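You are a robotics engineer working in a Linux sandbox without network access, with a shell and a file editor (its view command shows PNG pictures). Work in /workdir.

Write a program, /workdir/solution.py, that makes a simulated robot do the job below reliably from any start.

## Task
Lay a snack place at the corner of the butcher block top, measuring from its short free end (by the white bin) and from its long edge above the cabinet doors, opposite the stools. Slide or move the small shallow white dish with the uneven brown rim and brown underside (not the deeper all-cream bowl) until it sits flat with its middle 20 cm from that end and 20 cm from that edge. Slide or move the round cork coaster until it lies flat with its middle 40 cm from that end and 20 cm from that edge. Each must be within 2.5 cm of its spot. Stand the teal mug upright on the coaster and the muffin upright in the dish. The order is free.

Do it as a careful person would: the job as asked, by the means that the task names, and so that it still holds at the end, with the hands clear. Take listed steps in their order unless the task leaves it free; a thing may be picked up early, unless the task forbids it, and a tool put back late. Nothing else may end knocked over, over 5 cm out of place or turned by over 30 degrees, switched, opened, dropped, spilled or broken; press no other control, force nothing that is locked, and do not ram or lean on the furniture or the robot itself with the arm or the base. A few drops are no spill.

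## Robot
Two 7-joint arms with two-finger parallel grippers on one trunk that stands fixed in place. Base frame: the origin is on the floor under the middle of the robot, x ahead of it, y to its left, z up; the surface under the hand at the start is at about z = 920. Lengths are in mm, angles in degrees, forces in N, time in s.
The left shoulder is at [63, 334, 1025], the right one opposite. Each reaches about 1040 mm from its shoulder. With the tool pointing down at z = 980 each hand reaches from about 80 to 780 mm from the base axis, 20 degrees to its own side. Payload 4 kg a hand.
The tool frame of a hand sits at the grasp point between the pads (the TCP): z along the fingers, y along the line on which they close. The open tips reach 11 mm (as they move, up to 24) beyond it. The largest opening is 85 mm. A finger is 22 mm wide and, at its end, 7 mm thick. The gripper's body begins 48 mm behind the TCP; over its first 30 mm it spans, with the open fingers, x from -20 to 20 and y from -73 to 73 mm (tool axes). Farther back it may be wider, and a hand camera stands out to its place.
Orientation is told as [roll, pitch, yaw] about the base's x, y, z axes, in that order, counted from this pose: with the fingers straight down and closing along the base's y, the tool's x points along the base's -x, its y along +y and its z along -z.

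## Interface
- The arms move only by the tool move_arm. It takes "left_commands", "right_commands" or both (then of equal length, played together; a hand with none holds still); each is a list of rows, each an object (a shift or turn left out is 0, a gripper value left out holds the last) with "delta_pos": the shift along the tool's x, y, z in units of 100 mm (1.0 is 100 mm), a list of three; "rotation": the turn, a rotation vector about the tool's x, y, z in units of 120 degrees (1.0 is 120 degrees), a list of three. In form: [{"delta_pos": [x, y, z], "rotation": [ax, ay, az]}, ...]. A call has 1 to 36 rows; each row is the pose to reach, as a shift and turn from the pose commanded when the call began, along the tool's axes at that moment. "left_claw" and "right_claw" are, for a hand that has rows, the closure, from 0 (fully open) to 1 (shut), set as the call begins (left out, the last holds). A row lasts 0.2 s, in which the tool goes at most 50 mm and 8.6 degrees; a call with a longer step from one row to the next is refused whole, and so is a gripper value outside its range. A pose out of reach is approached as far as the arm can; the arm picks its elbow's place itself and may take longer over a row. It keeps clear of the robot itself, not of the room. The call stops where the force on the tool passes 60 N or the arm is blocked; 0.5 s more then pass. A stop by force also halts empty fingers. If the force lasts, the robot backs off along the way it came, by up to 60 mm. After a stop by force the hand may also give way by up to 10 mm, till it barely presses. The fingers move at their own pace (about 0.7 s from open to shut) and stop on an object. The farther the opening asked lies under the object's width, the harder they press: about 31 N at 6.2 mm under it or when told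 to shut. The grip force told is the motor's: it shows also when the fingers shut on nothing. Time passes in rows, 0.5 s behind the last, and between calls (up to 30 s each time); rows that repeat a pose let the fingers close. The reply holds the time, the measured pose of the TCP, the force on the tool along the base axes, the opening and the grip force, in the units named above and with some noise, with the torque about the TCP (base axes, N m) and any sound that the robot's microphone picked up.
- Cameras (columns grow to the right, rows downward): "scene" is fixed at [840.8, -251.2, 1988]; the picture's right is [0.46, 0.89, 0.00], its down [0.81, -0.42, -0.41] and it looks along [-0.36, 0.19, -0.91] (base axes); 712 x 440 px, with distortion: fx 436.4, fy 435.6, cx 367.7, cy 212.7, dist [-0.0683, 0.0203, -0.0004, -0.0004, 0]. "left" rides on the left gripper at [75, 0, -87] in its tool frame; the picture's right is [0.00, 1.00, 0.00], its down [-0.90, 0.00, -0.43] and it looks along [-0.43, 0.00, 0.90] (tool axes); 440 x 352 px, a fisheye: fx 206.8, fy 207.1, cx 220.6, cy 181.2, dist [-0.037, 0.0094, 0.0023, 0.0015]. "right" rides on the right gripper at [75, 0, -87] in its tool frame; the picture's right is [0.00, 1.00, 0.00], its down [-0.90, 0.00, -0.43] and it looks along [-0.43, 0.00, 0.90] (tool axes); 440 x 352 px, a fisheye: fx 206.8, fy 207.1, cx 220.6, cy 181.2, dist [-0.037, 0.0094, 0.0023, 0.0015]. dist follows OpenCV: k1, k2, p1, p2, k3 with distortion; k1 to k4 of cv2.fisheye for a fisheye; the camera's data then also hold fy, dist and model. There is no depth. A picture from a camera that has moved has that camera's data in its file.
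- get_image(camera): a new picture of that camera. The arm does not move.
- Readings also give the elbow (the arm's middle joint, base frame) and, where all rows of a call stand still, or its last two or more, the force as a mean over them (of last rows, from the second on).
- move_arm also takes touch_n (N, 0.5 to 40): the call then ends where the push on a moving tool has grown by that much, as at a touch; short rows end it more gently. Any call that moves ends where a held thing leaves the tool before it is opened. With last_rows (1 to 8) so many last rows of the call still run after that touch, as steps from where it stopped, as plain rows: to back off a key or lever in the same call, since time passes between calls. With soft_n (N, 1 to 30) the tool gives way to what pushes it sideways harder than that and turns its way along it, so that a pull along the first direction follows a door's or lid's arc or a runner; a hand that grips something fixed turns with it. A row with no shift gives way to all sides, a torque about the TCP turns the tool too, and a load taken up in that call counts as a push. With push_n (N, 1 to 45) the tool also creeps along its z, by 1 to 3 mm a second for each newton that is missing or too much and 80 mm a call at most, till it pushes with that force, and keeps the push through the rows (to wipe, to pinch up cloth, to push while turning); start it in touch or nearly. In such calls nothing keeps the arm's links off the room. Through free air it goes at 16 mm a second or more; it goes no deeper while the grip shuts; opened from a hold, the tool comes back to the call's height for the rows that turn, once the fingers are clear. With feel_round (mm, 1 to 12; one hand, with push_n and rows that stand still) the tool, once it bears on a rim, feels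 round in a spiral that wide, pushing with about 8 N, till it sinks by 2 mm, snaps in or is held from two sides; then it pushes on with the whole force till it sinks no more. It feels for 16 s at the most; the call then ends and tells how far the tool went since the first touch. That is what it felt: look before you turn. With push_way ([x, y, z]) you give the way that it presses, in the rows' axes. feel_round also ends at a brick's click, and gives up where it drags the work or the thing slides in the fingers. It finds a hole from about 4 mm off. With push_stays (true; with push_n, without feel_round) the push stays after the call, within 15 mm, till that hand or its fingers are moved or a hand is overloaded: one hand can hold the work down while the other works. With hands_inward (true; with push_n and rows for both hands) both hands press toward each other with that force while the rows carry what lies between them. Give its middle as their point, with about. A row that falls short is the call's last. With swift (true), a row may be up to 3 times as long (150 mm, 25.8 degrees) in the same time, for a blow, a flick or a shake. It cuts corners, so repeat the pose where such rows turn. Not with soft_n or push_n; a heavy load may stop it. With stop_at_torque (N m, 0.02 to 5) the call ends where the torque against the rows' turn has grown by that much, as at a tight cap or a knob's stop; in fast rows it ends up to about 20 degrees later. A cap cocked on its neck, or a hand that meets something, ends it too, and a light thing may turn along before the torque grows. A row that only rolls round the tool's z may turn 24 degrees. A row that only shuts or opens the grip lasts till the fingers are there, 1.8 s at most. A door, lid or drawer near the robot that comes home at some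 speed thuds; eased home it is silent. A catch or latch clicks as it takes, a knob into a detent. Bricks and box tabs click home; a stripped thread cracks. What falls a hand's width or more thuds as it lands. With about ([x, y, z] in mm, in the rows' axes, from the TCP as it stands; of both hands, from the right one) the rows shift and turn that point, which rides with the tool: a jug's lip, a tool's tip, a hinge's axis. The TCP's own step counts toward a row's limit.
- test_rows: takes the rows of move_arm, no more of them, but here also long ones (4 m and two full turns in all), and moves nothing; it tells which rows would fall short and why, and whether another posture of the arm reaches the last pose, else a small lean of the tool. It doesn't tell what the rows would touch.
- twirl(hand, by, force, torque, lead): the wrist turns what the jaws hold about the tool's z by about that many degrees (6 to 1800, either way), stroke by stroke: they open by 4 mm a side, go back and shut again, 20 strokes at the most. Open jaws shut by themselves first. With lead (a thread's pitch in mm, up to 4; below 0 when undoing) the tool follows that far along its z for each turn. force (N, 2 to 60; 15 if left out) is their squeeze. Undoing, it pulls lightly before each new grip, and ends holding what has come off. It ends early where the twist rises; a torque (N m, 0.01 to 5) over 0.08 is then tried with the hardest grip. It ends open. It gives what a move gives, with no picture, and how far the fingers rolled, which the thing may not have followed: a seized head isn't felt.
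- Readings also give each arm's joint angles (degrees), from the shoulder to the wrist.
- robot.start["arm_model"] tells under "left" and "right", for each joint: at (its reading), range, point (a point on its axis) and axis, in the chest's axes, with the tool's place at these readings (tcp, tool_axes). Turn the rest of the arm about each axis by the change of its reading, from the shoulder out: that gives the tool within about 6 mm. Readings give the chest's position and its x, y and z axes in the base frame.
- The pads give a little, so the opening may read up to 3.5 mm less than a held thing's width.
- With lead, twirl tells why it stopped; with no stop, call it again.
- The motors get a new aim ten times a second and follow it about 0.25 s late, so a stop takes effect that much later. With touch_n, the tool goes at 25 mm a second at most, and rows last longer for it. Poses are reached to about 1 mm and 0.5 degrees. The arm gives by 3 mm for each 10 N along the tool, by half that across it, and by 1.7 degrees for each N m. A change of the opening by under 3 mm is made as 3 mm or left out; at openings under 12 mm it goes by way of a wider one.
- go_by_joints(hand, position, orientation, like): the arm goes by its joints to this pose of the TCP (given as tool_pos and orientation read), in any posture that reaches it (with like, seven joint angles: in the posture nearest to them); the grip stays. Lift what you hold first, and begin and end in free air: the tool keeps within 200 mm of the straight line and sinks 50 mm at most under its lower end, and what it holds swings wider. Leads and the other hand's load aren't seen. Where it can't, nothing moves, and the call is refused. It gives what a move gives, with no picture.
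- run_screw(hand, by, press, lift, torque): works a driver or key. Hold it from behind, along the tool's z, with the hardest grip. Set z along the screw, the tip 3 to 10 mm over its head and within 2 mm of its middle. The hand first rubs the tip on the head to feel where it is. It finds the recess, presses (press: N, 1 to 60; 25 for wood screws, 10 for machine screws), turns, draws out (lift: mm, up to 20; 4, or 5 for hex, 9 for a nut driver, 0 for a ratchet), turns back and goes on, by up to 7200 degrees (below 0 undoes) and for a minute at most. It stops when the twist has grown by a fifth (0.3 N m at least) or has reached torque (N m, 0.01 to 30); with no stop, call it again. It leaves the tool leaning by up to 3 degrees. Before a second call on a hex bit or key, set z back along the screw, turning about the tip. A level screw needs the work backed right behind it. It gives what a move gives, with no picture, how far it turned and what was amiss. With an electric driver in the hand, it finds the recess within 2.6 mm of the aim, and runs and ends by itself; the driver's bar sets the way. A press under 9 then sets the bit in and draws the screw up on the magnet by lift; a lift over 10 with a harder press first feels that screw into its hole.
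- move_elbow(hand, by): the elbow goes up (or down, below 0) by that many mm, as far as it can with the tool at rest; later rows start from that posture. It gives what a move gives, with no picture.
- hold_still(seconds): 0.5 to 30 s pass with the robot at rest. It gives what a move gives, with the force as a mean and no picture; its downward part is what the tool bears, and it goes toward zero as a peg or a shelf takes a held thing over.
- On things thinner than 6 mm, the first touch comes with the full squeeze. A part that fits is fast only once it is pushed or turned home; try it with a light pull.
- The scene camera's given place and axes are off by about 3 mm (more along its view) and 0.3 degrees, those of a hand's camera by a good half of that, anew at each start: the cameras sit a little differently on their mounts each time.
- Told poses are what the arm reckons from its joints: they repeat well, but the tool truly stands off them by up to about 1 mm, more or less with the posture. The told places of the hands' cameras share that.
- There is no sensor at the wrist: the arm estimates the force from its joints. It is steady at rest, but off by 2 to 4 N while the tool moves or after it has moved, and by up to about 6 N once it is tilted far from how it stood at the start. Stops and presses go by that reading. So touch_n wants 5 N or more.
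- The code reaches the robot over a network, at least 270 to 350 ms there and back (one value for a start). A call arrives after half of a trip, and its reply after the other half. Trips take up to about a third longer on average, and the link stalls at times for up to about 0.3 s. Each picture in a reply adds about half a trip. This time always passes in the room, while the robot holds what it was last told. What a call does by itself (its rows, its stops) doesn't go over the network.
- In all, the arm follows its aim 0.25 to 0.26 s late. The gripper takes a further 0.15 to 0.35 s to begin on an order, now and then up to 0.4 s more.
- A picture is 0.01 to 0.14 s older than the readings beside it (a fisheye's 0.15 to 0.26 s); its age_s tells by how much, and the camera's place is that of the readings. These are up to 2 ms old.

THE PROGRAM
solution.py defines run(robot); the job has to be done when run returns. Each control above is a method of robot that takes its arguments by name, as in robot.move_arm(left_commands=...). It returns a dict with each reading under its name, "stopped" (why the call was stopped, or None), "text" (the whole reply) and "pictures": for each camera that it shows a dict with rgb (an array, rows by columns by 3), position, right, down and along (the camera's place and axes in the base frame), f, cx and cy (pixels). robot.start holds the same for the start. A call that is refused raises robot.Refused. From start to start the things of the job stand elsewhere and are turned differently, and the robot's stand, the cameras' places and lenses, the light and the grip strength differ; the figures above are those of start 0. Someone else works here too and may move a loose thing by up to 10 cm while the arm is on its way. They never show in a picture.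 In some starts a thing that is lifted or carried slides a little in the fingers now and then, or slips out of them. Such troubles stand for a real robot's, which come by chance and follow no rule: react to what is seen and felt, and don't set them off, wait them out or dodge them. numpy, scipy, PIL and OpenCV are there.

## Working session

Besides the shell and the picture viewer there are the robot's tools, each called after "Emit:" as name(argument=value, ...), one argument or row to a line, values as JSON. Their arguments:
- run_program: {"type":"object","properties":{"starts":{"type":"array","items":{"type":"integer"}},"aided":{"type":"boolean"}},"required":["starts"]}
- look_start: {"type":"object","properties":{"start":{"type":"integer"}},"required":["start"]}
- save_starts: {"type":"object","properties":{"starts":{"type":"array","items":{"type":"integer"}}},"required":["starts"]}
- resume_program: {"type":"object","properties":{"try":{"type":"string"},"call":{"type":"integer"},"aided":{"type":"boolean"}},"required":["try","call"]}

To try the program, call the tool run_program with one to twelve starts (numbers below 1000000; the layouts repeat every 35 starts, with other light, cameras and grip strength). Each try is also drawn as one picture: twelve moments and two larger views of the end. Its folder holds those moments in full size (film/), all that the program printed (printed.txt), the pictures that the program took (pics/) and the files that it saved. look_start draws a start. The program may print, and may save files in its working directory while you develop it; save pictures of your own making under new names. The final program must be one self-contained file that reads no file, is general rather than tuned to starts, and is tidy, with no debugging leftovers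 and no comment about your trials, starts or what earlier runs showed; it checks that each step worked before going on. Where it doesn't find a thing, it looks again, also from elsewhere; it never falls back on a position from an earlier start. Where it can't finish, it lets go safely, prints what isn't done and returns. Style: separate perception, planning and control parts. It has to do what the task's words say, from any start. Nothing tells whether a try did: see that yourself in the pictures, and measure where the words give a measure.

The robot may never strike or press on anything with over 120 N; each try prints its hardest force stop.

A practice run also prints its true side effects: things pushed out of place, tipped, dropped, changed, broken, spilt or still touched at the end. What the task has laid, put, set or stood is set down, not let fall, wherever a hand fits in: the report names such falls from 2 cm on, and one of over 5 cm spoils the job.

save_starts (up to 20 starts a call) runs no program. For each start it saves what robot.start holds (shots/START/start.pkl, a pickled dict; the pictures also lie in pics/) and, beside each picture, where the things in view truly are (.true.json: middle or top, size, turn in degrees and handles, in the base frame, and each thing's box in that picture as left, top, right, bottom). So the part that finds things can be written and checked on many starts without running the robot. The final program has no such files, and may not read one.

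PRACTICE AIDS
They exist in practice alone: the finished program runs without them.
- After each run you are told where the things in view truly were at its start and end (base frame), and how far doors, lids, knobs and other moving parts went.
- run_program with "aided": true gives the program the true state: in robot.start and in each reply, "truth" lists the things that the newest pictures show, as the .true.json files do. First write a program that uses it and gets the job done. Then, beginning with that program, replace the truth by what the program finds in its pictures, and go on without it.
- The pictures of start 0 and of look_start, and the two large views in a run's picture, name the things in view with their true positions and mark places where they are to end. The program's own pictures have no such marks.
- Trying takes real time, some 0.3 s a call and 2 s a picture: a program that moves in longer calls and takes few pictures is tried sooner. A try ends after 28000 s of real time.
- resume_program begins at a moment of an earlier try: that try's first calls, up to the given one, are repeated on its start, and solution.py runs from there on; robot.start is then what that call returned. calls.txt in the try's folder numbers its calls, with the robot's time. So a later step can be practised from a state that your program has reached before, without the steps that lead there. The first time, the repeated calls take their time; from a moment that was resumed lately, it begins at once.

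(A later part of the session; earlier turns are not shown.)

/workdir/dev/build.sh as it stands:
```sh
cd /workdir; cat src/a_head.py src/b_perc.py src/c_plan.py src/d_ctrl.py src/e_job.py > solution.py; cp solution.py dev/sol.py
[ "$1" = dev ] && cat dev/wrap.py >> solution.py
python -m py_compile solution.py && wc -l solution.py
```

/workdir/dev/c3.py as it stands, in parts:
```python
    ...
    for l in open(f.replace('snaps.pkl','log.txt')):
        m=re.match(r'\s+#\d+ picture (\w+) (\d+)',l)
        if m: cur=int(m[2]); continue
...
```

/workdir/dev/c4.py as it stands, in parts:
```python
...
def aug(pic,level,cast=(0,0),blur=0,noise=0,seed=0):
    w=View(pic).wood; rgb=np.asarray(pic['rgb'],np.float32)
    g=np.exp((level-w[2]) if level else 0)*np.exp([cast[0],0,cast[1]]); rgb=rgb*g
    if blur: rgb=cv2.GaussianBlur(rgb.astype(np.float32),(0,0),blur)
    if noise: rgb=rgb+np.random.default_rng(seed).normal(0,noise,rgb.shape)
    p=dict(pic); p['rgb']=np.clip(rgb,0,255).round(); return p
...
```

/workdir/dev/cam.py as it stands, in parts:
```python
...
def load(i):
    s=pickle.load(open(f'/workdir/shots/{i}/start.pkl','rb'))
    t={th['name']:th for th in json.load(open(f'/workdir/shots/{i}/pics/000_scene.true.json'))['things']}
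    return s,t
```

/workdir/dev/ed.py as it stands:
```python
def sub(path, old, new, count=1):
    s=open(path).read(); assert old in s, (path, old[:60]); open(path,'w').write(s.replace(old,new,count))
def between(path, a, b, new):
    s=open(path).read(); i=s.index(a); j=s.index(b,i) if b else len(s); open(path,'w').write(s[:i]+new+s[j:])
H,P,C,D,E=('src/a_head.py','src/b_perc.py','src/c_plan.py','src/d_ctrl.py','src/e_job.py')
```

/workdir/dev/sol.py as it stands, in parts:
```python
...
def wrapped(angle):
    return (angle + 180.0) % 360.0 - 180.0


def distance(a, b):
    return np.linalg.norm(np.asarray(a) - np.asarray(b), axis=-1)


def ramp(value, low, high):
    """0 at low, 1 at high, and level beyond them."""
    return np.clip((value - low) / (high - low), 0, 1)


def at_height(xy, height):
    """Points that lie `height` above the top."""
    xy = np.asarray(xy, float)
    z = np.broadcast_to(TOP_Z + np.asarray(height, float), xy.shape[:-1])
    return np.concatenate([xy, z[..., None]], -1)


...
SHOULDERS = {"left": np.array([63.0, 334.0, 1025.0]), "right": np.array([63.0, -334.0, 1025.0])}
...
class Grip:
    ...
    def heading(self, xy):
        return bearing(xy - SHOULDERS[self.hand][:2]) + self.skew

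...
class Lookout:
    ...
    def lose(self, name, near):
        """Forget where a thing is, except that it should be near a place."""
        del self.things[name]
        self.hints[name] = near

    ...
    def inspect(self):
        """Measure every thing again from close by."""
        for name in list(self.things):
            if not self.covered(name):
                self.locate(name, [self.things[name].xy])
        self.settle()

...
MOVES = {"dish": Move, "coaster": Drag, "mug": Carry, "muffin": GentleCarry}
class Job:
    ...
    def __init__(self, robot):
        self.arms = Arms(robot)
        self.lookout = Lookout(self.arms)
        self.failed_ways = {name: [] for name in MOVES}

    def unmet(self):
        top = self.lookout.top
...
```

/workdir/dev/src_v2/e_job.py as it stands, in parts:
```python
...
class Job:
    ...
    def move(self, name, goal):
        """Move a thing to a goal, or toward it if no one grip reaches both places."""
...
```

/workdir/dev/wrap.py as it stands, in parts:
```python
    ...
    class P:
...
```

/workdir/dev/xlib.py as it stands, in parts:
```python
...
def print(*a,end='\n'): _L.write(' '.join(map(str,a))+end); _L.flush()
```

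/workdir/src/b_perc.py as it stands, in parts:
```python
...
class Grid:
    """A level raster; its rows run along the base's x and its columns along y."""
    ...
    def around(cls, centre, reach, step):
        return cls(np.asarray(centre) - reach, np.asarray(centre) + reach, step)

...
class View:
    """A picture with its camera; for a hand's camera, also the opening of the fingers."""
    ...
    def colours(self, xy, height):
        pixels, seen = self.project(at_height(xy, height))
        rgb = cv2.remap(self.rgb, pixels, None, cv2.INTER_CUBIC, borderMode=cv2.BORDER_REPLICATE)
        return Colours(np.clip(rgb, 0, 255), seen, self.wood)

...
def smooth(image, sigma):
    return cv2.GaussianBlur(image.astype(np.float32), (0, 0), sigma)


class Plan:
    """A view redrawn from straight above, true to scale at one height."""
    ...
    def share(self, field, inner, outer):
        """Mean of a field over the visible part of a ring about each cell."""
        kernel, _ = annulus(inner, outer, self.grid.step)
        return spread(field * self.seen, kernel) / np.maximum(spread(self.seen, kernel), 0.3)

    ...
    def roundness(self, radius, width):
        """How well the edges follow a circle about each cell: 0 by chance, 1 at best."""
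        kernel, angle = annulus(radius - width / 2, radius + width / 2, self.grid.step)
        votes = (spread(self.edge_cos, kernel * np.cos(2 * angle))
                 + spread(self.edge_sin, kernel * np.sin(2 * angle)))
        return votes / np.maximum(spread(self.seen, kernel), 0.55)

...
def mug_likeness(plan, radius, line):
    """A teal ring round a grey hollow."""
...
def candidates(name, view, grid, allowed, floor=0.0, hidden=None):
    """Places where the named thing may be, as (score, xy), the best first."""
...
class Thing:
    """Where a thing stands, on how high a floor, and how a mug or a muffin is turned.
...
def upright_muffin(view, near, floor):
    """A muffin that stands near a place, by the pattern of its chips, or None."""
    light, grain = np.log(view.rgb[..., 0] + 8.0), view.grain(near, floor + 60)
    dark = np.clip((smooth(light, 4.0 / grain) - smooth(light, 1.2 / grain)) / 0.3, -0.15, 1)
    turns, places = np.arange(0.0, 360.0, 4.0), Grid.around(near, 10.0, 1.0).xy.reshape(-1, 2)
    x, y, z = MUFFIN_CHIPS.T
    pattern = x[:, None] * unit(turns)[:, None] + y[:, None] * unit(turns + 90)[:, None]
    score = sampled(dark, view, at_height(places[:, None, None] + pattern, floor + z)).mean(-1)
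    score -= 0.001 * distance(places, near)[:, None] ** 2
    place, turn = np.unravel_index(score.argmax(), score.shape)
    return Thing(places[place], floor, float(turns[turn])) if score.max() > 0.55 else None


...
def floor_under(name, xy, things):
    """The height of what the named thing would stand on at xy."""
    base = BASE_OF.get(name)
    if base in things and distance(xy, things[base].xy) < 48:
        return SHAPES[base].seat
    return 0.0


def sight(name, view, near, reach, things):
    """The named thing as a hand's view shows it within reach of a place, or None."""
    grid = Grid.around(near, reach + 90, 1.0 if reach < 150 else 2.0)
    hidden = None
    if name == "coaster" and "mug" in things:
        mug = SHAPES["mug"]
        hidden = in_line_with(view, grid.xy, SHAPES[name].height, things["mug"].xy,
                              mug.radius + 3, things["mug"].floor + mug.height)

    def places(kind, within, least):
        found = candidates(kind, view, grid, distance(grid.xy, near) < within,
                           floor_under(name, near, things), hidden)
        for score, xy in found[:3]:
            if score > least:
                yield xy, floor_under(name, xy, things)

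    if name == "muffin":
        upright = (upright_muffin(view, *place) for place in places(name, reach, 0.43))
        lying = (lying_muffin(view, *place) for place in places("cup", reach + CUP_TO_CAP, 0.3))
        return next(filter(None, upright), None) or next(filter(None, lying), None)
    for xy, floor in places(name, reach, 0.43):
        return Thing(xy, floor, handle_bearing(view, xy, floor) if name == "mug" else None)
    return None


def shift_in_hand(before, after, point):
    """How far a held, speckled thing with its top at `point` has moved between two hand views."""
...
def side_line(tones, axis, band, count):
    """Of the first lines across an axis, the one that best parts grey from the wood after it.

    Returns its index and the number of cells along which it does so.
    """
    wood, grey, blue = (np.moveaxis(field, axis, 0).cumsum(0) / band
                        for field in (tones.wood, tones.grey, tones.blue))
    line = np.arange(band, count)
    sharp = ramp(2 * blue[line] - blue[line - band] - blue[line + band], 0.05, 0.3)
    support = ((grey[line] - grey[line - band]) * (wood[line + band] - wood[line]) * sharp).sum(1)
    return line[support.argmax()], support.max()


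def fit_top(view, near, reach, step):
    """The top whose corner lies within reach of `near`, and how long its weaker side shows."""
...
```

```bash
cd /workdir; cat > dev/c7.py <<'EOF'
import sys,glob,re; sys.path.insert(0,'dev'); from c4 import *
C=[]
for f in sorted(glob.glob('runs/02[37]_*/snaps.pkl')+glob.glob('runs/034_*/snaps.pkl')):
    S=pickle.load(open(f,'rb'))[:2]
    for s in S: s['pic']['rgb']=np.asarray(s['pic']['rgb'],np.uint8)
    t=S[0]['truth']['butcher block top']; t=t.get('top',t.get('centre')); corner=np.array([t[0]-510,t[1]+730.])
    C.append((S[1],corner,f.split('/')[1],S[0]))
pickle.dump(C,open('dev/cv.pkl','wb'))
EOF
python dev/c7.py; cat > dev/c8.py <<'EOF'
import sys; sys.path.insert(0,'dev'); from c4 import *
C=pickle.load(open('dev/cv.pkl','rb'))
np.set_printoptions(precision=1,suppress=True,linewidth=200)
def corner(a):
    i,kw=a; s,c=C[i][:2]; t,shown=fit_top(View(aug(s['pic'],**kw),85.),c+[8,-5],160.,2.); return [*(t.corner-c),t.turn,shown]
def scene(a):
    i,kw=a; return distance(fit_top(View(aug(C[i][3]['pic'],**kw)),SHOULDERS['left'][:2]+[200,50],350.,5.)[0].corner,C[i][1])
if __name__=='__main__':
  print('levels',np.sort([View(c[0]['pic']).wood[2] for c in C]).round(2).tolist())
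  with Pool(2) as P:
    for kw in eval(sys.argv[1]):
        R=np.array(P.map(corner,[(i,kw) for i in range(len(C))])); bad=distance(R[:,:2],0)>12
        print(kw,'bad',bad.sum(),[(C[i][2],R[i]) for i in np.where(bad)[0][:4]],'good mean',R[~bad].mean(0),'sd',R[~bad].std(0),'min',R[~bad].min(0),'max',R[~bad].max(0))
        R=np.array(P.map(scene,[(i,kw) for i in range(len(C))])); print('    scene bad',[(C[i][2],R[i].round()) for i in np.where(R>25)[0]],flush=True)
EOF
python dev/c8.py "[dict(level=l) for l in (0,4.8,4.9,5.0)]"; python - <<'EOF'
import sys; sys.path.insert(0,'dev'); sys.argv=['x']; from c8 import *
ims=[]
for i in (0,3,7,20):
  for level in (0,5.05):
    s,c=C[i][:2]; v=View(aug(s['pic'],level),85.); t=v.colours(Grid(c-[150,400],c+[400,150],2.).xy,0.)
    k=np.zeros(t.rgb.shape,np.uint8); k[t.grey]=128; k[t.white]=255; k[t.wood]=(120,70,20); k[t.yellow]=(200,200,0)
    ims.append(np.vstack([t.rgb.astype(np.uint8),k]))
cv2.imwrite('dev/s.png',np.vstack([np.hstack(ims[:4]),np.hstack(ims[4:])])[...,::-1])
EOF
```

```text
levels [4.420000076293945, 4.420000076293945, 4.449999809265137, 4.519999980926514, 4.53000020980835, 4.559999942779541, 4.599999904632568, 4.619999885559082, 4.650000095367432, 4.650000095367432, 4.690000057220459, 4.690000057220459, 4.699999809265137, 4.699999809265137, 4.710000038146973, 4.710000038146973, 4.710000038146973, 4.710000038146973, 4.71999979019165, 4.71999979019165, 4.739999771118164, 4.739999771118164, 4.739999771118164, 4.739999771118164, 4.75, 4.75, 4.760000228881836, 4.760000228881836, 4.760000228881836, 4.769999980926514, 4.789999961853027, 4.789999961853027, 4.789999961853027, 4.809999942779541, 4.840000152587891, 4.929999828338623]
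{'level': 0} bad 1 [('023_start4', array([  -5., -164.,    0.,    0.]))] good mean [  2.4   0.5  -0.3 250.8] sd [ 1.9  1.9  0.3 51. ] min [ -3.  -2.  -1. 112.] max [  7.    4.1   0.  325. ]
    scene bad [('023_start4', np.float64(468.0))]
{'level': 4.8} bad 1 [('023_start4', array([  -5., -164.,    0.,    0.]))] good mean [  2.3   0.5  -0.3 249.8] sd [ 1.9  1.8  0.3 51.2] min [ -3.   -2.   -1.  114.6] max [  7.    4.1   0.  324.8]
    scene bad [('023_start4', np.float64(468.0))]
{'level': 4.9} bad 1 [('023_start4', array([  -5., -164.,    0.,    0.]))] good mean [  2.3   0.4  -0.3 250.3] sd [ 2.1  1.9  0.3 50.8] min [ -3.   -2.   -1.  110.7] max [  7.    4.1   0.  330.5]
    scene bad [('023_start4', np.float64(468.0))]
{'level': 5.0} bad 5 [('023_start4', array([ 117., -164.,    0.,    0.])), ('023_start8', array([121.1,   1. ,  -0.5, 219.3])), ('027_start125', array([119. ,  -2. ,   0. , 244.3])), ('034_start102', array([121. ,  -3. ,  -0.5, 271.8]))] good mean [  2.3   0.3  -0.3 255.3] sd [ 2.1  1.7  0.3 47.4] min [ -3.   -2.   -1.  132.4] max [  7.    4.1   0.  334.7]
    scene bad [('023_start4', np.float64(468.0)), ('027_start100', np.float64(62.0))]
```

View /workdir/dev/s.png

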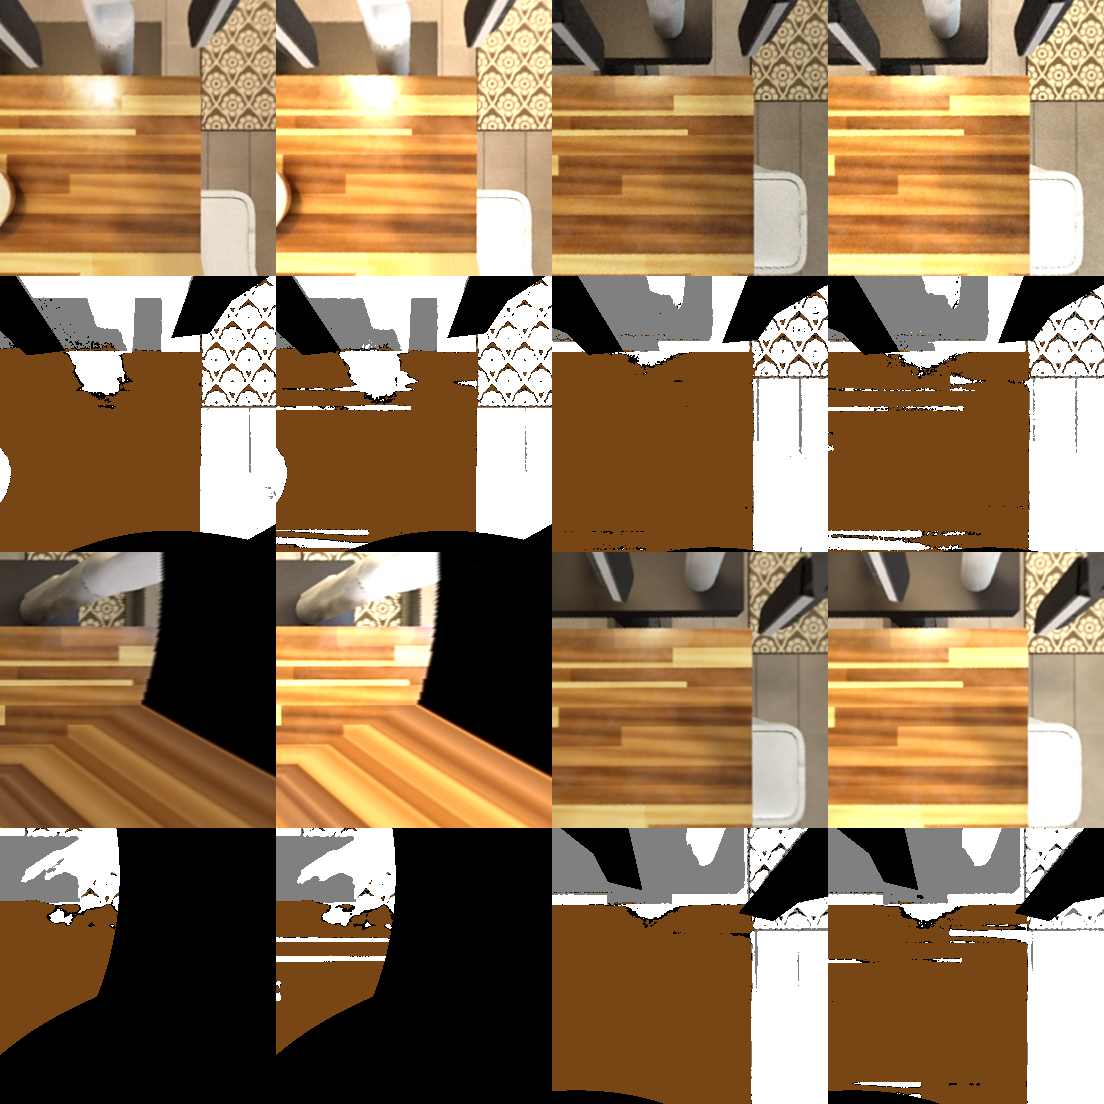

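```bash
cd /workdir; python - <<'EOF'
import sys; sys.path.insert(0,'dev')
from ed import *
sub(P,'''    support = ((grey[line] - grey[line - band]) * (wood[line + band] - wood[line]) * sharp).sum(1)
''','''    outermost = ramp((wood[line] - wood[np.maximum(line - 5 * band, 0)]) / 5, 0.5, 0.25)
    support = ((grey[line] - grey[line - band]) * (wood[line + band] - wood[line]) * sharp * outermost).sum(1)
''')
EOF
bash dev/build.sh dev; python dev/c8.py "[dict(level=l) for l in (0,5.0,5.1,5.2)]+[dict(level=4.2,noise=5),dict(level=4.9,cast=(.1,-.1),blur=1.2),dict(level=4.9,cast=(-.1,.15))]" | tail -n +2
```

```text
1410 solution.py
{'level': 0} bad 1 [('023_start4', array([  -5., -164.,    0.,    0.]))] good mean [  2.3   0.5  -0.3 251.2] sd [ 1.9  1.9  0.3 51. ] min [ -3.   -2.   -1.  111.8] max [  7.    4.1   0.  325. ]
    scene bad [('023_start4', np.float64(468.0))]
{'level': 5.0} bad 1 [('023_start4', array([  -5., -164.,    0.,    0.]))] good mean [  2.4   0.4  -0.3 250.8] sd [ 2.   1.8  0.3 50.9] min [ -3.  -2.  -1. 110.] max [  7.    4.1   0.  334.7]
    scene bad [('023_start4', np.float64(468.0)), ('027_start100', np.float64(62.0))]
{'level': 5.1} bad 2 [('023_start4', array([  -5., -164.,    0.,    0.])), ('023_start8', array([ 81.1,   1.4,  -0.5, 148.2]))] good mean [  2.4   0.1  -0.2 253.9] sd [ 2.   1.9  0.3 44.9] min [ -3.   -4.   -1.  133.1] max [  7.    4.1   0.  337.2]
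    scene bad [('023_start4', np.float64(468.0)), ('027_start100', np.float64(62.0))]
{'level': 5.2} bad 2 [('023_start4', array([ -10.8, -164.5,    1.5,    0.2])), ('023_start8', array([ 83.1,   1.3,  -0.5, 197. ]))] good mean [  2.4   0.   -0.2 250.4] sd [ 2.   2.   0.3 43.6] min [ -3.   -4.   -1.  130.8] max [  7.    4.1   0.  337.5]
    scene bad [('023_start4', np.float64(468.0)), ('027_start100', np.float64(62.0))]
{'level': 4.2, 'noise': 5} bad 1 [('023_start4', array([ 10.8, 142. ,  -1.5,   0. ]))] good mean [  2.1   0.5  -0.3 197.8] sd [ 1.9  1.8  0.3 50.7] min [-3.  -2.  -1.  97.5] max [  5.1   4.1   0.  276.2]
    scene bad [('023_start4', np.float64(474.0))]
{'level': 4.9, 'cast': (0.1, -0.1), 'blur': 1.2} bad 1 [('023_start4', array([ 10.8, 142. ,  -1.5,   0. ]))] good mean [  1.5   0.7  -0.4 225.1] sd [ 2.3  2.6  0.4 66.7] min [-5.  -4.  -1.5 82.7] max [  5.2   6.2   0.  331.3]
    scene bad [('023_start4', np.float64(468.0))]
{'level': 4.9, 'cast': (-0.1, 0.15)} bad 1 [('023_start4', array([  -8.2, -164.3,    1. ,    0. ]))] good mean [  2.5   0.1  -0.3 246.5] sd [ 1.9  2.2  0.3 51.2] min [ -3.   -4.   -1.  105.5] max [  7.    4.1   0.  338. ]
    scene bad [('023_start4', np.float64(468.0))]
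```

```bash
cd /workdir; grep -n "outermost\|clipped\|-13.0\|WRIST_BEND" src/*.py; grep -n "0\.43" src/*.py; grep -n -A14 "def carry_out" src/e_job.py; ls runs | tail -3
```

```text
src/b_perc.py:36:        clipped = ramp(rgb[..., 0], 240, 252) * ramp(self.blue, -0.25, -0.15)
src/b_perc.py:37:        self.red = self.red + clipped * np.maximum(-0.06 - self.red, 0)  # bright wood runs out of red
src/b_perc.py:384:    outermost = ramp((wood[line] - wood[np.maximum(line - 5 * band, 0)]) / 5, 0.5, 0.25)
src/b_perc.py:385:    support = ((grey[line] - grey[line - band]) * (wood[line + band] - wood[line]) * sharp * outermost).sum(1)
src/c_plan.py:11:WRIST_BEND = (18.0, 114.0)  # any straighter, and the arm twists as the hand is swung
src/c_plan.py:253:            easy = within_reach(hand, poses) & (bend > WRIST_BEND[0]) & (bend < WRIST_BEND[1])
src/e_job.py:196:        if not self.arms.follow(self.hand, self.grip.pose(self.thing.xy, -13.0), 3, touch_n=6):
src/b_perc.py:87:        length = 75.0 / np.maximum(0.9 * y + 0.43 * z, 1e-6)
src/b_perc.py:88:        aside, ahead = np.abs(x) * length, (0.9 * z - 0.43 * y) * length - 87.0
src/b_perc.py:330:        upright = (upright_muffin(view, *place) for place in places(name, reach, 0.43))
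src/b_perc.py:333:    for xy, floor in places(name, reach, 0.43):
400:    def carry_out(self, move):
401-        """Make a move, then look where it has left the thing."""
402-        try:
403-            move.run()
404-        except Setback:
405-            if move.touched:
406-                self.failed_ways[move.name].append(move.grip.heading(move.thing.xy))
407-                self.lookout.lose(move.name, move.let_go_at)
408-            raise
409-        self.lookout.locate(move.name, [move.goal])
410-
411-
412-def run(robot):
413-    job = Job(robot)
414-    job.run()
034_start137
034_start19
034_start24
```

```bash
cd /workdir; python - <<'EOF'
import sys; sys.path.insert(0,'dev')
from ed import *
sub(P,'''    hidden = None
    if name == "coaster" and''','''    enough = 0.43 if reach > 20 else 0.34  # the smaller the reach, the fewer the look-alikes
    hidden = None
    if name == "coaster" and''')
sub(P,'places(name, reach, 0.43))','places(name, reach, enough))')
sub(P,'places(name, reach, 0.43):','places(name, reach, enough):')
sub(P,'''    support = ((grey[line] - grey[line - band]) * (wood[line + band] - wood[line]) * sharp * outermost).sum(1)
''','''    parting = (grey[line] - grey[line - band]) * (wood[line + band] - wood[line])
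    support = (parting * sharp * outermost).sum(1)
''')
sub(E,'''        except Setback:
            if move.touched:
                self.failed_ways[move.name].append(move.grip.heading(move.thing.xy))
                self.lookout.lose(move.name, move.let_go_at)
            raise
''','''        except Setback:
            if move.touched or move.name in self.troublesome:
                self.failed_ways[move.name].append(move.grip.heading(move.thing.xy))
            if move.touched:
                self.lookout.lose(move.name, move.let_go_at)
            self.troublesome.add(move.name)
            raise
''')
sub(E,'''        self.failed_ways = {name: [] for name in MOVES}
''','''        self.failed_ways = {name: [] for name in MOVES}
        self.troublesome = set()
''')
EOF
bash dev/build.sh dev; timeout 560 python dev/c4.py coaster,dish,mug,muffin "[dict(level=0),dict(level=4.2,noise=5),dict(level=4.95,cast=(.1,-.1),blur=1.0),dict(level=4.95,cast=(-.1,.15))]" 2>&1 | grep -v Warn
```

```text
1415 solution.py
coaster {'level': 0} 144/144 score [0.49 0.65 0.73 0.8 ] err [2.2 4.5 6.3] turn none  turnbad 0 []
coaster {'level': 4.2, 'noise': 5} 140/144 score [0.09 0.49 0.6  0.67] err [2.  4.  5.4] turn none  turnbad 0 ['034_start135:41', '034_start135:50', '034_start135:56', '034_start135:20']
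coaster {'level': 4.95, 'cast': (0.1, -0.1), 'blur': 1.0} 144/144 score [0.51 0.67 0.74 0.82] err [2.2 5.2 6.3] turn none  turnbad 0 []
coaster {'level': 4.95, 'cast': (-0.1, 0.15)} 140/144 score [0.12 0.56 0.73 0.8 ] err [2.2 4.1 5.8] turn none  turnbad 0 ['034_start135:41', '034_start135:50', '034_start135:56', '034_start135:20']
dish {'level': 0} 143/144 score [0.42 0.65 0.82 0.86] err [2.2 4.4 5.4] turn none  turnbad 0 ['027_start103:7']
dish {'level': 4.2, 'noise': 5} 143/144 score [0.42 0.65 0.74 0.79] err [2.2 4.1 5.1] turn none  turnbad 0 ['027_start103:7']
dish {'level': 4.95, 'cast': (0.1, -0.1), 'blur': 1.0} 141/144 score [0.41 0.63 0.87 0.92] err [2.2 4.5 5.4] turn none  turnbad 0 ['023_start9:7', '027_start103:11', '027_start103:7']
dish {'level': 4.95, 'cast': (-0.1, 0.15)} 141/144 score [0.33 0.53 0.75 0.84] err [2.2 4.5 6.3] turn none  turnbad 0 ['023_start9:7', '027_start103:11', '027_start103:7']
mug {'level': 0} 142/142 score [0.78 0.79 0.81 0.83] err [3.  6.  9.1] turn none 4 turnbad 0 []
mug {'level': 4.2, 'noise': 5} 142/142 score [0.56 0.61 0.65 0.69] err [2.2 5.1 8.1] turn none 11 turnbad 0 []
mug {'level': 4.95, 'cast': (0.1, -0.1), 'blur': 1.0} 109/142 score [0.   0.   0.51 0.79] err [2.2 5.1 6.7] turn none 14 turnbad 0 ['023_start10:45', '023_start10:41', '023_start11:37', '023_start11:4']
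mug {'level': 4.95, 'cast': (-0.1, 0.15)} 142/142 score [0.77 0.79 0.82 0.83] err [ 3.   6.3 10. ] turn none 2 turnbad 0 []
muffin {'level': 0} 143/143 score [0.54 0.64 0.7  0.74] err [2.2 4.1 4.5] turn none  turnbad 0 []
muffin {'level': 4.2, 'noise': 5} 143/143 score [0.46 0.54 0.58 0.6 ] err [2.  4.1 4.5] turn none  turnbad 0 []
muffin {'level': 4.95, 'cast': (0.1, -0.1), 'blur': 1.0} 91/143 score [0.54 0.64 0.71 0.75] err [2.  3.6 4.5] turn none  turnbad 0 ['023_start10:44', '023_start10:15', '023_start10:22', '023_start12:3']
muffin {'level': 4.95, 'cast': (-0.1, 0.15)} 143/143 score [0.55 0.63 0.69 0.74] err [2.2 4.1 4.5] turn none  turnbad 0 []
```

```bash
cd /workdir; timeout 400 python dev/c4.py mug,muffin "[dict(level=0,blur=0.6),dict(level=0,blur=1.0),dict(level=0,cast=(.06,-.06)),dict(level=0,cast=(.1,-.1)),dict(level=4.95,cast=(.06,-.06))]" 2>&1 | grep -v Warn
cat > dev/c9.py <<'EOF'
# sharpness of the hand cameras, from the gripper in the start pictures
import sys,glob,pickle; sys.path.insert(0,'dev'); from sol import *
out=[]
for f in sorted(glob.glob('shots/*/start.pkl'),key=lambda f:int(f.split('/')[1])):
    s=pickle.load(open(f,'rb'))
    for c in ('left','right'):
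        g=np.asarray(s['pictures'][c]['rgb'],np.float32).mean(-1)[190:330,40:400]
        e=lambda a:np.percentile(np.hypot(*np.gradient(smooth(g,a))),99.5)
        r=(e(0.5)/e(2.0))**2; out.append((np.sqrt(max((4-0.25*r)/(r-1),0)),f.split('/')[1],c))
out.sort(); print(np.percentile([o[0] for o in out],[0,5,25,50,75,95,100]).round(2)); print([(round(float(a),2),b,c) for a,b,c in out[-12:]])
EOF
python dev/c9.py
```

```text
mug {'level': 0, 'blur': 0.6} 142/142 score [0.79 0.8  0.82 0.83] err [2.8 6.1 9.1] turn none 5 turnbad 0 []
mug {'level': 0, 'blur': 1.0} 135/142 score [0.25 0.48 0.81 0.83] err [3.  6.3 8.2] turn none 5 turnbad 0 ['023_start10:45', '023_start10:41', '023_start14:37', '023_start7:29']
mug {'level': 0, 'cast': (0.06, -0.06)} 140/142 score [0.25 0.63 0.81 0.82] err [2.8 6.  8. ] turn none 6 turnbad 0 ['023_start14:33', '023_start14:37']
mug {'level': 0, 'cast': (0.1, -0.1)} 128/142 score [0.   0.15 0.7  0.81] err [2.8 5.4 7.3] turn none 9 turnbad 0 ['023_start10:45', '023_start10:41', '023_start11:37', '023_start11:4']
mug {'level': 4.95, 'cast': (0.06, -0.06)} 142/142 score [0.55 0.77 0.81 0.83] err [3.2 6.3 8.1] turn none 6 turnbad 0 []
muffin {'level': 0, 'blur': 0.6} 143/143 score [0.55 0.64 0.71 0.76] err [2.  3.6 4.5] turn none  turnbad 0 []
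muffin {'level': 0, 'blur': 1.0} 143/143 score [0.54 0.64 0.72 0.78] err [2.  3.6 4.5] turn none  turnbad 0 []
muffin {'level': 0, 'cast': (0.06, -0.06)} 143/143 score [0.54 0.63 0.7  0.74] err [2.2 4.1 4.5] turn none  turnbad 0 []
muffin {'level': 0, 'cast': (0.1, -0.1)} 143/143 score [0.49 0.63 0.7  0.74] err [2.2 3.6 4.5] turn none  turnbad 0 []
muffin {'level': 4.95, 'cast': (0.06, -0.06)} 143/143 score [0.54 0.63 0.69 0.72] err [2.2 3.6 4.5] turn none  turnbad 0 []
[0.57 0.66 0.79 0.89 1.04 1.27 1.43]
[(1.24, '38', 'right'), (1.26, '51', 'left'), (1.26, '38', 'left'), (1.27, '62', 'right'), (1.3, '54', 'right'), (1.31, '52', 'right'), (1.31, '42', 'left'), (1.31, '77', 'left'), (1.32, '30', 'right'), (1.34, '77', 'right'), (1.38, '79', 'right'), (1.43, '76', 'left')]
```

```bash
cd /workdir; cat > dev/c10.py <<'EOF'
import sys; sys.path.insert(0,'dev'); from c4 import *
np.set_printoptions(precision=2,suppress=True,linewidth=200)
kw=eval(sys.argv[1]); ims=[]
for i,d in enumerate(D['mug']):
    r=one(('mug',i,kw))
    if r[0] and r[1]>0.5: continue
    v=View(aug(d['pic'],**kw),d['opening']); xy=d['things']['mug'][0]
    fl=floor_under('mug',xy,{k:Thing(p) for k,(p,y) in d['things'].items()})
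    g=Grid.around(xy,80,1.); p=Plan(v,g,94.+fl); t=p.colours; line=max(2,1.3*p.grain)
    rr=p.roundness(37,line+3); m=distance(g.xy,xy)<12; c=np.unravel_index((rr*m).argmax(),rr.shape)
    ring=abs(distance(g.xy,g.xy[c])-37)<2
    print(d['tag'],fl,round(r[1],2),'wood',v.wood,'round',rr[c].round(2),'teal',p.share(t.teal,35,39)[c].round(2),'in',p.share(t.teal,0,29)[c].round(2),'woodin',p.share(t.wood,0,29)[c].round(2),'red p10/50',np.percentile(t.red[ring],[10,50]),'blue',np.percentile(t.blue[ring],[50,90]))
    k=t.rgb.astype(np.uint8).copy(); k[t.teal]=(255,0,255); ims.append(np.vstack([t.rgb.astype(np.uint8),k]))
ims+=[np.zeros_like(ims[0])]*(-len(ims)%8)
cv2.imwrite('dev/s.png',np.vstack([np.hstack(ims[i:i+8]) for i in range(0,len(ims),8)])[...,::-1])
EOF
python dev/c10.py "dict(level=0,cast=(.07,-.07),blur=0.7)"
```

```text
023_start10:45 7.0 0.1 wood [ 0.44 -0.65  4.71] round 0.85 teal 0.03 in -0.0 woodin 0.6 red p10/50 [-0.52 -0.39] blue [0.38 0.43]
023_start10:41 7.0 0.1 wood [ 0.44 -0.65  4.62] round 0.85 teal 0.02 in -0.0 woodin 0.53 red p10/50 [-0.51 -0.39] blue [0.38 0.43]
023_start11:37 7.0 0.22 wood [ 0.42 -0.67  4.8 ] round 0.86 teal 0.11 in -0.0 woodin 0.64 red p10/50 [-0.58 -0.46] blue [0.37 0.41]
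023_start11:4 0.0 0.42 wood [ 0.42 -0.69  4.73] round 0.82 teal 0.22 in 0.0 woodin 0.63 red p10/50 [-0.56 -0.43] blue [0.37 0.47]
023_start12:29 7.0 0.34 wood [ 0.41 -0.68  4.63] round 0.86 teal 0.13 in -0.0 woodin 0.53 red p10/50 [-0.54 -0.44] blue [0.39 0.45]
023_start14:33 7.0 0 wood [ 0.37 -0.66  4.79] round 0.86 teal -0.0 in -0.0 woodin 0.57 red p10/50 [-0.51 -0.31] blue [0.34 0.39]
023_start14:37 7.0 0.06 wood [ 0.37 -0.67  4.7 ] round 0.85 teal 0.0 in 0.0 woodin 0.58 red p10/50 [-0.48 -0.36] blue [0.35 0.4 ]
023_start14:4 0.0 0.37 wood [ 0.41 -0.69  4.63] round 0.83 teal 0.1 in -0.0 woodin 0.63 red p10/50 [-0.54 -0.4 ] blue [0.38 0.43]
023_start7:29 7.0 0.43 wood [ 0.41 -0.62  4.95] round 0.87 teal 0.09 in -0.0 woodin 0.22 red p10/50 [-0.56 -0.43] blue [0.38 0.41]
023_start7:33 7.0 0.29 wood [ 0.4  -0.61  4.84] round 0.85 teal 0.06 in 0.0 woodin 0.42 red p10/50 [-0.55 -0.42] blue [0.37 0.4 ]
023_start9:28 7.0 0.22 wood [ 0.37 -0.66  4.78] round 0.88 teal 0.09 in 0.0 woodin 0.44 red p10/50 [-0.53 -0.42] blue [0.4  0.44]
034_start10:41 7.0 0.11 wood [ 0.44 -0.65  4.7 ] round 0.85 teal 0.04 in -0.0 woodin 0.58 red p10/50 [-0.52 -0.39] blue [0.38 0.43]
034_start10:37 7.0 0.13 wood [ 0.43 -0.65  4.72] round 0.85 teal 0.05 in -0.0 woodin 0.55 red p10/50 [-0.53 -0.39] blue [0.38 0.42]
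```

View /workdir/dev/s.png

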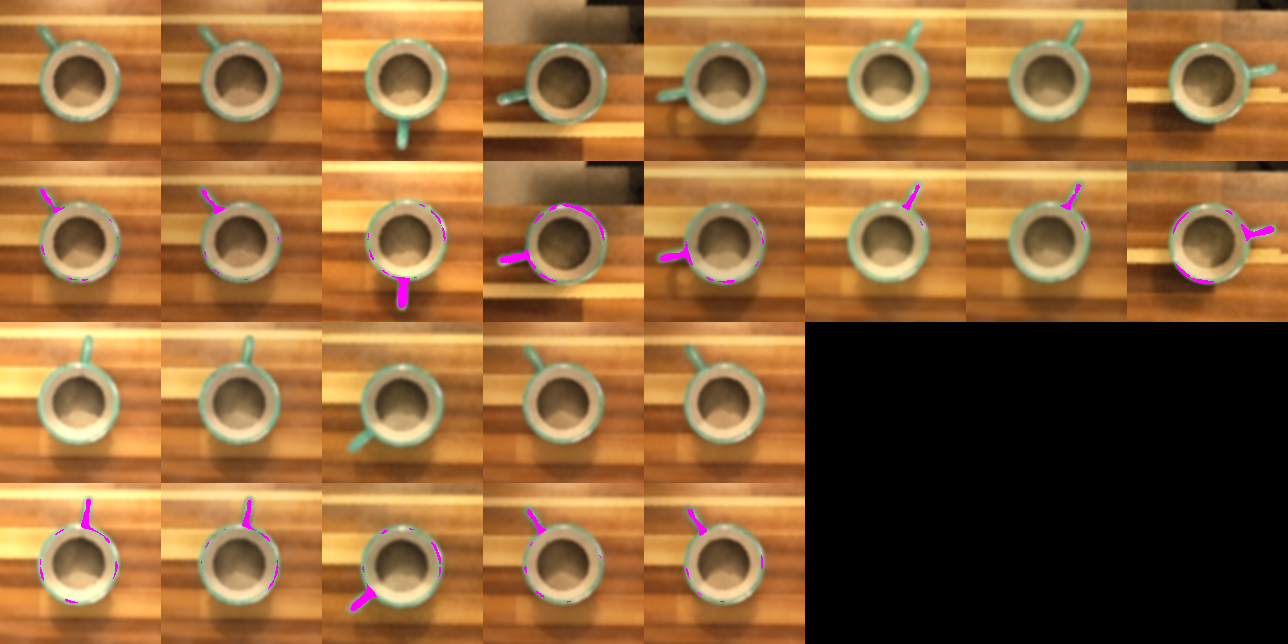

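```bash
cd /workdir; python - <<'EOF'
import sys; sys.path.insert(0,'dev')
from ed import *
between(P,'def mug_likeness','def muffin_likeness','''def mug_likeness(plan, radius, line):
    """A teal ring round a grey hollow; from straight above, it is only greener than its sides."""
    tones = plan.colours
    inside, rim, outside = (plan.share(tones.red, radius + step - 2, radius + step + 2) for step in (-8, 0, 8))
    ring = np.maximum(ramp(plan.share(tones.teal, radius - 2, radius + 2), 0.03, 0.3),
                      ramp(np.minimum(inside, outside) - rim, 0.04, 0.12))
    return (plan.roundness(radius, line + 3) * ring
            * ramp(plan.share(tones.teal, 0, radius - 8), 0.4, 0.1)
            * ramp(plan.share(tones.wood, 0, radius - 8), 0.9, 0.5))


''')
EOF
bash dev/build.sh dev; timeout 280 python dev/c4.py mug "[dict(level=0),dict(level=0,blur=1.0),dict(level=0,cast=(.07,-.07),blur=0.7),dict(level=4.95,cast=(.1,-.1),blur=1.0)]" 2>&1 | grep -v Warn; timeout 280 python dev/c6.py "[dict(level=0)]"
```

```text
1417 solution.py
mug {'level': 0} 142/142 score [0.78 0.79 0.81 0.83] err [ 3.  6. 10.] turn none 4 turnbad 0 []
mug {'level': 0, 'blur': 1.0} 142/142 score [0.77 0.79 0.82 0.84] err [ 3.6  7.  11. ] turn none 5 turnbad 0 []
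mug {'level': 0, 'cast': (0.07, -0.07), 'blur': 0.7} 142/142 score [0.57 0.63 0.81 0.83] err [ 3.2  7.1 10. ] turn none 8 turnbad 0 []
mug {'level': 4.95, 'cast': (0.1, -0.1), 'blur': 1.0} 140/142 score [0.27 0.67 0.81 0.84] err [ 4.5  7.3 10. ] turn none 19 turnbad 0 ['023_start11:4', '034_start133:23']
{'level': 0}
  false p90 [0.27 0.37 0.07 0.28] max [0.41 0.52 0.32 0.34]
  corner mean [  2.09  -4.08  -0.31 244.26] min [  -5.   -164.     -1.      0.03] max [  7.04   4.12   0.   324.99]
  scene min [0.73 0.79 0.72 0.68 1.58] p10 [0.88 0.81 0.8  0.68 3.45] max [  0.98   0.89   0.91   0.85 467.7 ]
```

```bash
cd /workdir; cat > dev/c11.py <<'EOF'
# chip-fit score on true upright muffins, under blur and exposure
import sys; sys.path.insert(0,'dev'); from c4 import *
import inspect
src=inspect.getsource(sol.upright_muffin).replace('return Thing(places[place], floor, float(turns[turn])) if score.max() > 0.55 else None','return score.max(),turns[turn]')
exec(src.replace('upright_muffin','chip'),sol.__dict__)
def f(a):
    i,kw=a; d=D['muffin'][i]; v=View(aug(d['pic'],**kw),d['opening']); xy=d['things']['muffin'][0]
    fl=floor_under('muffin',xy,{k:Thing(p) for k,(p,y) in d['things'].items()})
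    s,t=sol.chip(v,xy,fl); return s,abs(wrapped(t-d['things']['muffin'][1]))
with Pool(2) as P:
  for kw in eval(sys.argv[1]):
    R=np.array(P.map(f,[(i,kw) for i in range(len(D['muffin']))])); print(kw,np.percentile(R[:,0],[0,5,25,50]).round(2),'turn err max',R[:,1].max(),[D['muffin'][i]['tag'] for i in R[:,0].argsort()[:4]],flush=True)
EOF
python dev/c11.py "[dict(level=0),dict(level=0,blur=.7),dict(level=0,blur=1.),dict(level=4.95),dict(level=4.95,blur=.7),dict(level=5.05,blur=.7),dict(level=4.95,cast=(.1,-.1),blur=1.0)]"
```

```text
{'level': 0} [0.77 0.83 0.92 0.97] turn err max 4.0 ['034_start19:14', '027_start130:11', '027_start122:17', '023_start2:3']
{'level': 0, 'blur': 0.7} [0.68 0.75 0.85 0.91] turn err max 3.0 ['027_start122:17', '027_start122:31', '023_start9:31', '034_start19:14']
{'level': 0, 'blur': 1.0} [0.57 0.65 0.74 0.82] turn err max 3.0 ['027_start122:31', '027_start122:17', '023_start9:31', '023_start14:18']
{'level': 4.95} [0.73 0.79 0.88 0.94] turn err max 3.0 ['023_start9:31', '034_start19:14', '023_start9:17', '027_start122:17']
{'level': 4.95, 'blur': 0.7} [0.6  0.69 0.79 0.86] turn err max 3.0 ['023_start9:31', '023_start9:17', '027_start122:31', '027_start122:17']
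{'level': 5.05, 'blur': 0.7} [0.44 0.53 0.66 0.76] turn err max 3.0 ['023_start9:31', '023_start9:17', '023_start10:44', '027_start122:31']
{'level': 4.95, 'cast': (0.1, -0.1), 'blur': 1.0} [0.32 0.41 0.52 0.62] turn err max 3.0 ['023_start9:31', '023_start10:44', '023_start9:17', '023_start12:32']
```

```bash
cd /workdir; sed -i 's/light, grain = np.log(view.rgb\[..., 0\] + 8.0)/light, grain = np.log(view.rgb[..., 1] + 8.0)/' src/b_perc.py; bash dev/build.sh dev; python dev/c11.py "[dict(level=0),dict(level=0,blur=1.),dict(level=4.2,noise=5),dict(level=5.05,blur=.7),dict(level=4.95,cast=(.1,-.1),blur=1.0)]"; cat dev/l4.py; timeout 400 python dev/l4.py '03[0-3]_*' | tail -15
```

```text
1417 solution.py
{'level': 0} [0.77 0.91 0.97 0.99] turn err max 3.0 ['034_start19:14', '027_start130:11', '023_start2:3', '034_start19:3']
{'level': 0, 'blur': 1.0} [0.71 0.73 0.86 0.92] turn err max 3.0 ['027_start130:11', '027_start122:31', '034_start19:14', '027_start122:17']
{'level': 4.2, 'noise': 5} [0.77 0.9  0.97 0.99] turn err max 3.0 ['034_start19:14', '027_start130:11', '023_start2:3', '023_start19:3']
{'level': 5.05, 'blur': 0.7} [0.73 0.83 0.93 0.97] turn err max 3.0 ['034_start19:14', '027_start130:11', '023_start19:3', '023_start2:3']
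{'level': 4.95, 'cast': (0.1, -0.1), 'blur': 1.0} [0.71 0.74 0.87 0.93] turn err max 3.0 ['027_start130:11', '034_start19:14', '027_start122:31', '027_start122:17']
import sys,glob,pickle; sys.path.insert(0,'dev'); from sol import *
from multiprocessing import Pool
def one(run):
    out=[]; S=pickle.load(open(run+'/snaps.pkl','rb')); seen=set()
    for i,s in enumerate(S):
        m=s['truth'].get('muffin')
        if not m or s['cam']=='scene' or (s['opening'] or 85)<80: continue
        v=View(s['pic'],s['opening']); c=np.array(m['centre'][:2]); key=(*(v.position//15),*c)
        if key in seen: continue
        seen.add(key)
        aim=(v.position+v.axes[2]*(965-v.position[2])/v.axes[2][2])[:2]
        g=Grid.around(aim,340,2.); f=candidates('cup',v,g,distance(g.xy,aim)<250); hit=False
        obl=round(float(bearing([v.position[2]-955,distance(v.position[:2],c)])))
        for sc,xy in f[:3]:
            if sc<0.3: continue
            r=lying_muffin(v,xy,0); mine=m['tilt']>50 and distance(xy,c)<40
            if r and mine: hit=True; out.append(('ok',run[5:],i,round(float(sc),2),obl,(r.xy-10.5*unit(r.turn)-c).round().tolist(),round(r.turn)))
            elif r: out.append(('FALSE',run[5:],i,round(float(sc),2),obl,round(float(distance(xy,c))),m['tilt']))
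        if m['tilt']>50 and not hit and distance(aim,c)<200: out.append(('MISS',run[5:],i,obl,[(round(float(a),2),round(float(distance(b,c)))) for a,b in f[:3]]))
    return out
if __name__=='__main__':
    for r in sorted(sum(Pool(2).map(one,sum([sorted(glob.glob('runs/'+p)) for p in sys.argv[1:]],[])),[])): print(*r)
MISS 033_start14 19 2 [(0.55, 30), (0.45, 147), (0.44, 63)]
ok 032_start101 28 0.58 1 [1.0, 1.0] 86
ok 032_start101 30 0.68 26 [1.0, 1.0] 84
ok 032_start101 31 0.57 2 [1.0, 1.0] 85
ok 032_start101 41 0.88 8 [-0.0, -1.0] -81
ok 032_start101 42 0.98 2 [0.0, -2.0] -78
ok 032_start104 20 0.79 2 [0.0, 3.0] -82
ok 032_start104 35 0.85 3 [2.0, 1.0] -84
ok 032_start104 43 0.65 1 [3.0, 1.0] -4
ok 032_start104 44 0.91 29 [3.0, 5.0] -1
ok 032_start104 45 0.62 2 [3.0, 0.0] -4
ok 032_start125 27 0.91 3 [-1.0, -0.0] 147
ok 032_start13 16 0.71 2 [2.0, -0.0] 89
ok 032_start13 22 0.75 4 [2.0, 0.0] 88
```

```bash
cd /workdir; cat > dev/c12.py <<'EOF'
import sys,glob,pickle,inspect; sys.path.insert(0,'dev'); import sol; from sol import *
src=inspect.getsource(sol.upright_muffin); src=src[:src.index('    return Thing')]+'    return score.max()\n'
exec(src.replace('upright_muffin','chip'),sol.__dict__)
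out=[]
for f in sorted(glob.glob('runs/0[23]*/snaps.pkl')):
    try: S=pickle.load(open(f,'rb'))
    except Exception: continue
    for i,s in enumerate(S):
        m=s['truth'].get('muffin') if 'truth' in s else None
        if not m or m['tilt']<20 or s['cam']=='scene': continue
        v=View(s['pic'],s.get('opening')); c=np.array(m['centre'][:2]); g=Grid.around(c,150,1.)
        for sc,xy in candidates('muffin',v,g,distance(g.xy,c)<60)[:2]:
            if sc>0.3: out.append((round(float(sol.chip(v,xy,0.)),2),round(float(sc),2),f[5:-10],i,m['tilt']))
out.sort(reverse=True); print(len(out),out[:12])
EOF
python dev/c12.py
```

```text
117 [(0.56, 0.39, '027_start102', 18, 76), (0.55, 0.55, '020_start19', 15, 44), (0.55, 0.44, '027_start102', 115, 76), (0.55, 0.36, '027_start102', 53, 76), (0.53, 0.55, '020_start19', 14, 44), (0.53, 0.4, '027_start102', 101, 76), (0.53, 0.4, '027_start102', 24, 76), (0.52, 0.41, '020_start19', 20, 70), (0.52, 0.4, '020_start19', 34, 70), (0.51, 0.38, '027_start102', 29, 76), (0.51, 0.35, '020_start19', 70, 70), (0.51, 0.35, '020_start19', 55, 70)]
```

```bash
cd /workdir; sed -i 's/if score.max() > 0.55 else None/if score.max() > 0.64 else None/' src/b_perc.py; bash dev/build.sh dev; cat > dev/c13.py <<'EOF'
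import sys,glob,re; sys.path.insert(0,'dev'); from c4 import *
P_=[]
for f in sorted(glob.glob('runs/027_*/snaps.pkl')+glob.glob('runs/034_*/snaps.pkl')):
    S=pickle.load(open(f,'rb')); L=open(f.replace('snaps.pkl','log.txt')).read().split('\n'); first=None; pics=[]
    for l in L:
        m=re.match(r'\s+#\d+ picture (\w+) (\d+)',l)
        if m and m[1]!='scene': pics.append(int(m[2]))
        if l.startswith('GRIP'): first=None
        if l.startswith('SHIFT'):
            first=first if first is not None else pics[-2]
            a,b=(dict(S[k]['pic'],rgb=np.asarray(S[k]['pic']['rgb'],np.uint8)) for k in (first,pics[-1]))
            P_.append((a,b,S[first]['opening'],np.array(S[first]['truth']['muffin']['centre'][:2]),float(l.split()[1])))
ref=np.array([p[4] for p in P_]); print(len(ref),np.sort(ref))
for kw in [dict(),dict(g=.3),dict(g=.3,blur=.9),dict(g=-.3,noise=5)]:
    g=kw.pop('g',0); r=[]
    for a,b,o,xy,_ in P_:
        va,vb=(View(aug(p,View(p).wood[2]+g,seed=k,**kw),o) for k,p in enumerate((a,b))); r.append(shift_in_hand(va,vb,at_height(xy,70.)))
    r=np.array(r); print(g,kw,'held: max',r[ref<3].max().round(1),'p90',np.percentile(r[ref<3],90).round(1),'others',r[ref>=3].round(1))
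EOF
python dev/c13.py; timeout 300 python dev/c4.py muffin "[dict(level=0),dict(level=4.95,cast=(.1,-.1),blur=1.0)]"
```

```text
1417 solution.py
104 [0.1 0.1 0.1 0.1 0.1 0.1 0.1 0.1 0.1 0.1 0.1 0.1 0.1 0.2 0.2 0.2 0.2 0.2
 0.2 0.2 0.3 0.3 0.3 0.3 0.3 0.3 0.3 0.3 0.3 0.3 0.3 0.3 0.3 0.4 0.4 0.4
 0.4 0.4 0.4 0.4 0.4 0.4 0.4 0.5 0.5 0.5 0.5 0.5 0.5 0.5 0.5 0.5 0.5 0.5
 0.6 0.6 0.6 0.6 0.6 0.6 0.6 0.6 0.6 0.6 0.6 0.7 0.7 0.7 0.7 0.7 0.7 0.8
 0.8 0.8 0.8 0.8 0.8 0.9 1.  1.  1.1 1.1 1.1 1.2 1.2 1.5 1.8 1.9 2.  2.4
 2.5 2.7 3.  3.7 4.3 7.8 inf inf inf inf inf inf inf inf]
0 {} held: max 3.3 p90 1.0 others [ inf  inf  3.5  3.5  3.5 17.4  inf  inf  inf  inf  inf  inf]
0.3 {} held: max 5.1 p90 1.1 others [ inf  inf  3.9  3.8  2.6 17.1  inf  inf  inf  inf  inf  inf]
0.3 {'blur': 0.9} held: max 5.1 p90 1.4 others [ inf  inf  7.   6.9  3.  17.7  inf  inf  inf  inf  inf  inf]
-0.3 {'noise': 5} held: max 2.9 p90 1.1 others [ inf  inf  2.8  2.8  2.7 17.2  inf  inf  inf  inf  inf  inf]
muffin {'level': 0} 143/143 score [0.54 0.64 0.7  0.74] err [2.  4.  4.5] turn none  turnbad 0 []
muffin {'level': 4.95, 'cast': (0.1, -0.1), 'blur': 1.0} 143/143 score [0.54 0.64 0.71 0.75] err [2.  3.6 4.5] turn none  turnbad 0 []
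```

```bash
cd /workdir; bash dev/build.sh; awk 'length>110{print FILENAME": "FNR": "length}' solution.py; python -m pyflakes solution.py 2>/dev/null || python - <<'EOF'
import ast,re
s=open('solution.py').read(); t=ast.parse(s)
names=set()
for n in ast.walk(t):
    if isinstance(n,(ast.FunctionDef,ast.ClassDef)): names.add(n.name)
    if isinstance(n,ast.Name) and isinstance(n.ctx,ast.Store): names.add(n.id)
    if isinstance(n,ast.Attribute) and isinstance(n.ctx,ast.Store): names.add(n.attr)
print('used once:',[n for n in names if len(re.findall(r'\b'+n+r'\b',s))<2])
EOF
grep -n "open(\|truth\|pickle\|start[0-9]\|print(" solution.py; timeout 500 python dev/p1.py | tail -8
```

```text
1369 solution.py
solution.py: 268: 111
solution.py: 367: 111
used once: []
1309:                print(f"Looking afresh: {setback}.")
1366:        print(f"The hands aren't parked: {setback}.")
1368:    print("Not done: " + "; ".join(GOAL_WORDS[name] for name in unmet) + "." if unmetTraceback (most recent call last):
  File "/workdir/dev/p1.py", line 10, in <module>
    things={n:Thing(true_xy(t,n),turn=t[n]['yaw'] if n in('mug','muffin') else None) for n in SHAPES}
                    ~~~~~~~^^^^^
  File "/workdir/dev/p1.py", line 6, in true_xy
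    c=np.array(t[TN[n]]['centre'][:2]); return c-19.5*unit(t['mug']['yaw']) if n=='mug' else c
                 ~~^^^
KeyError: 'cup'
```

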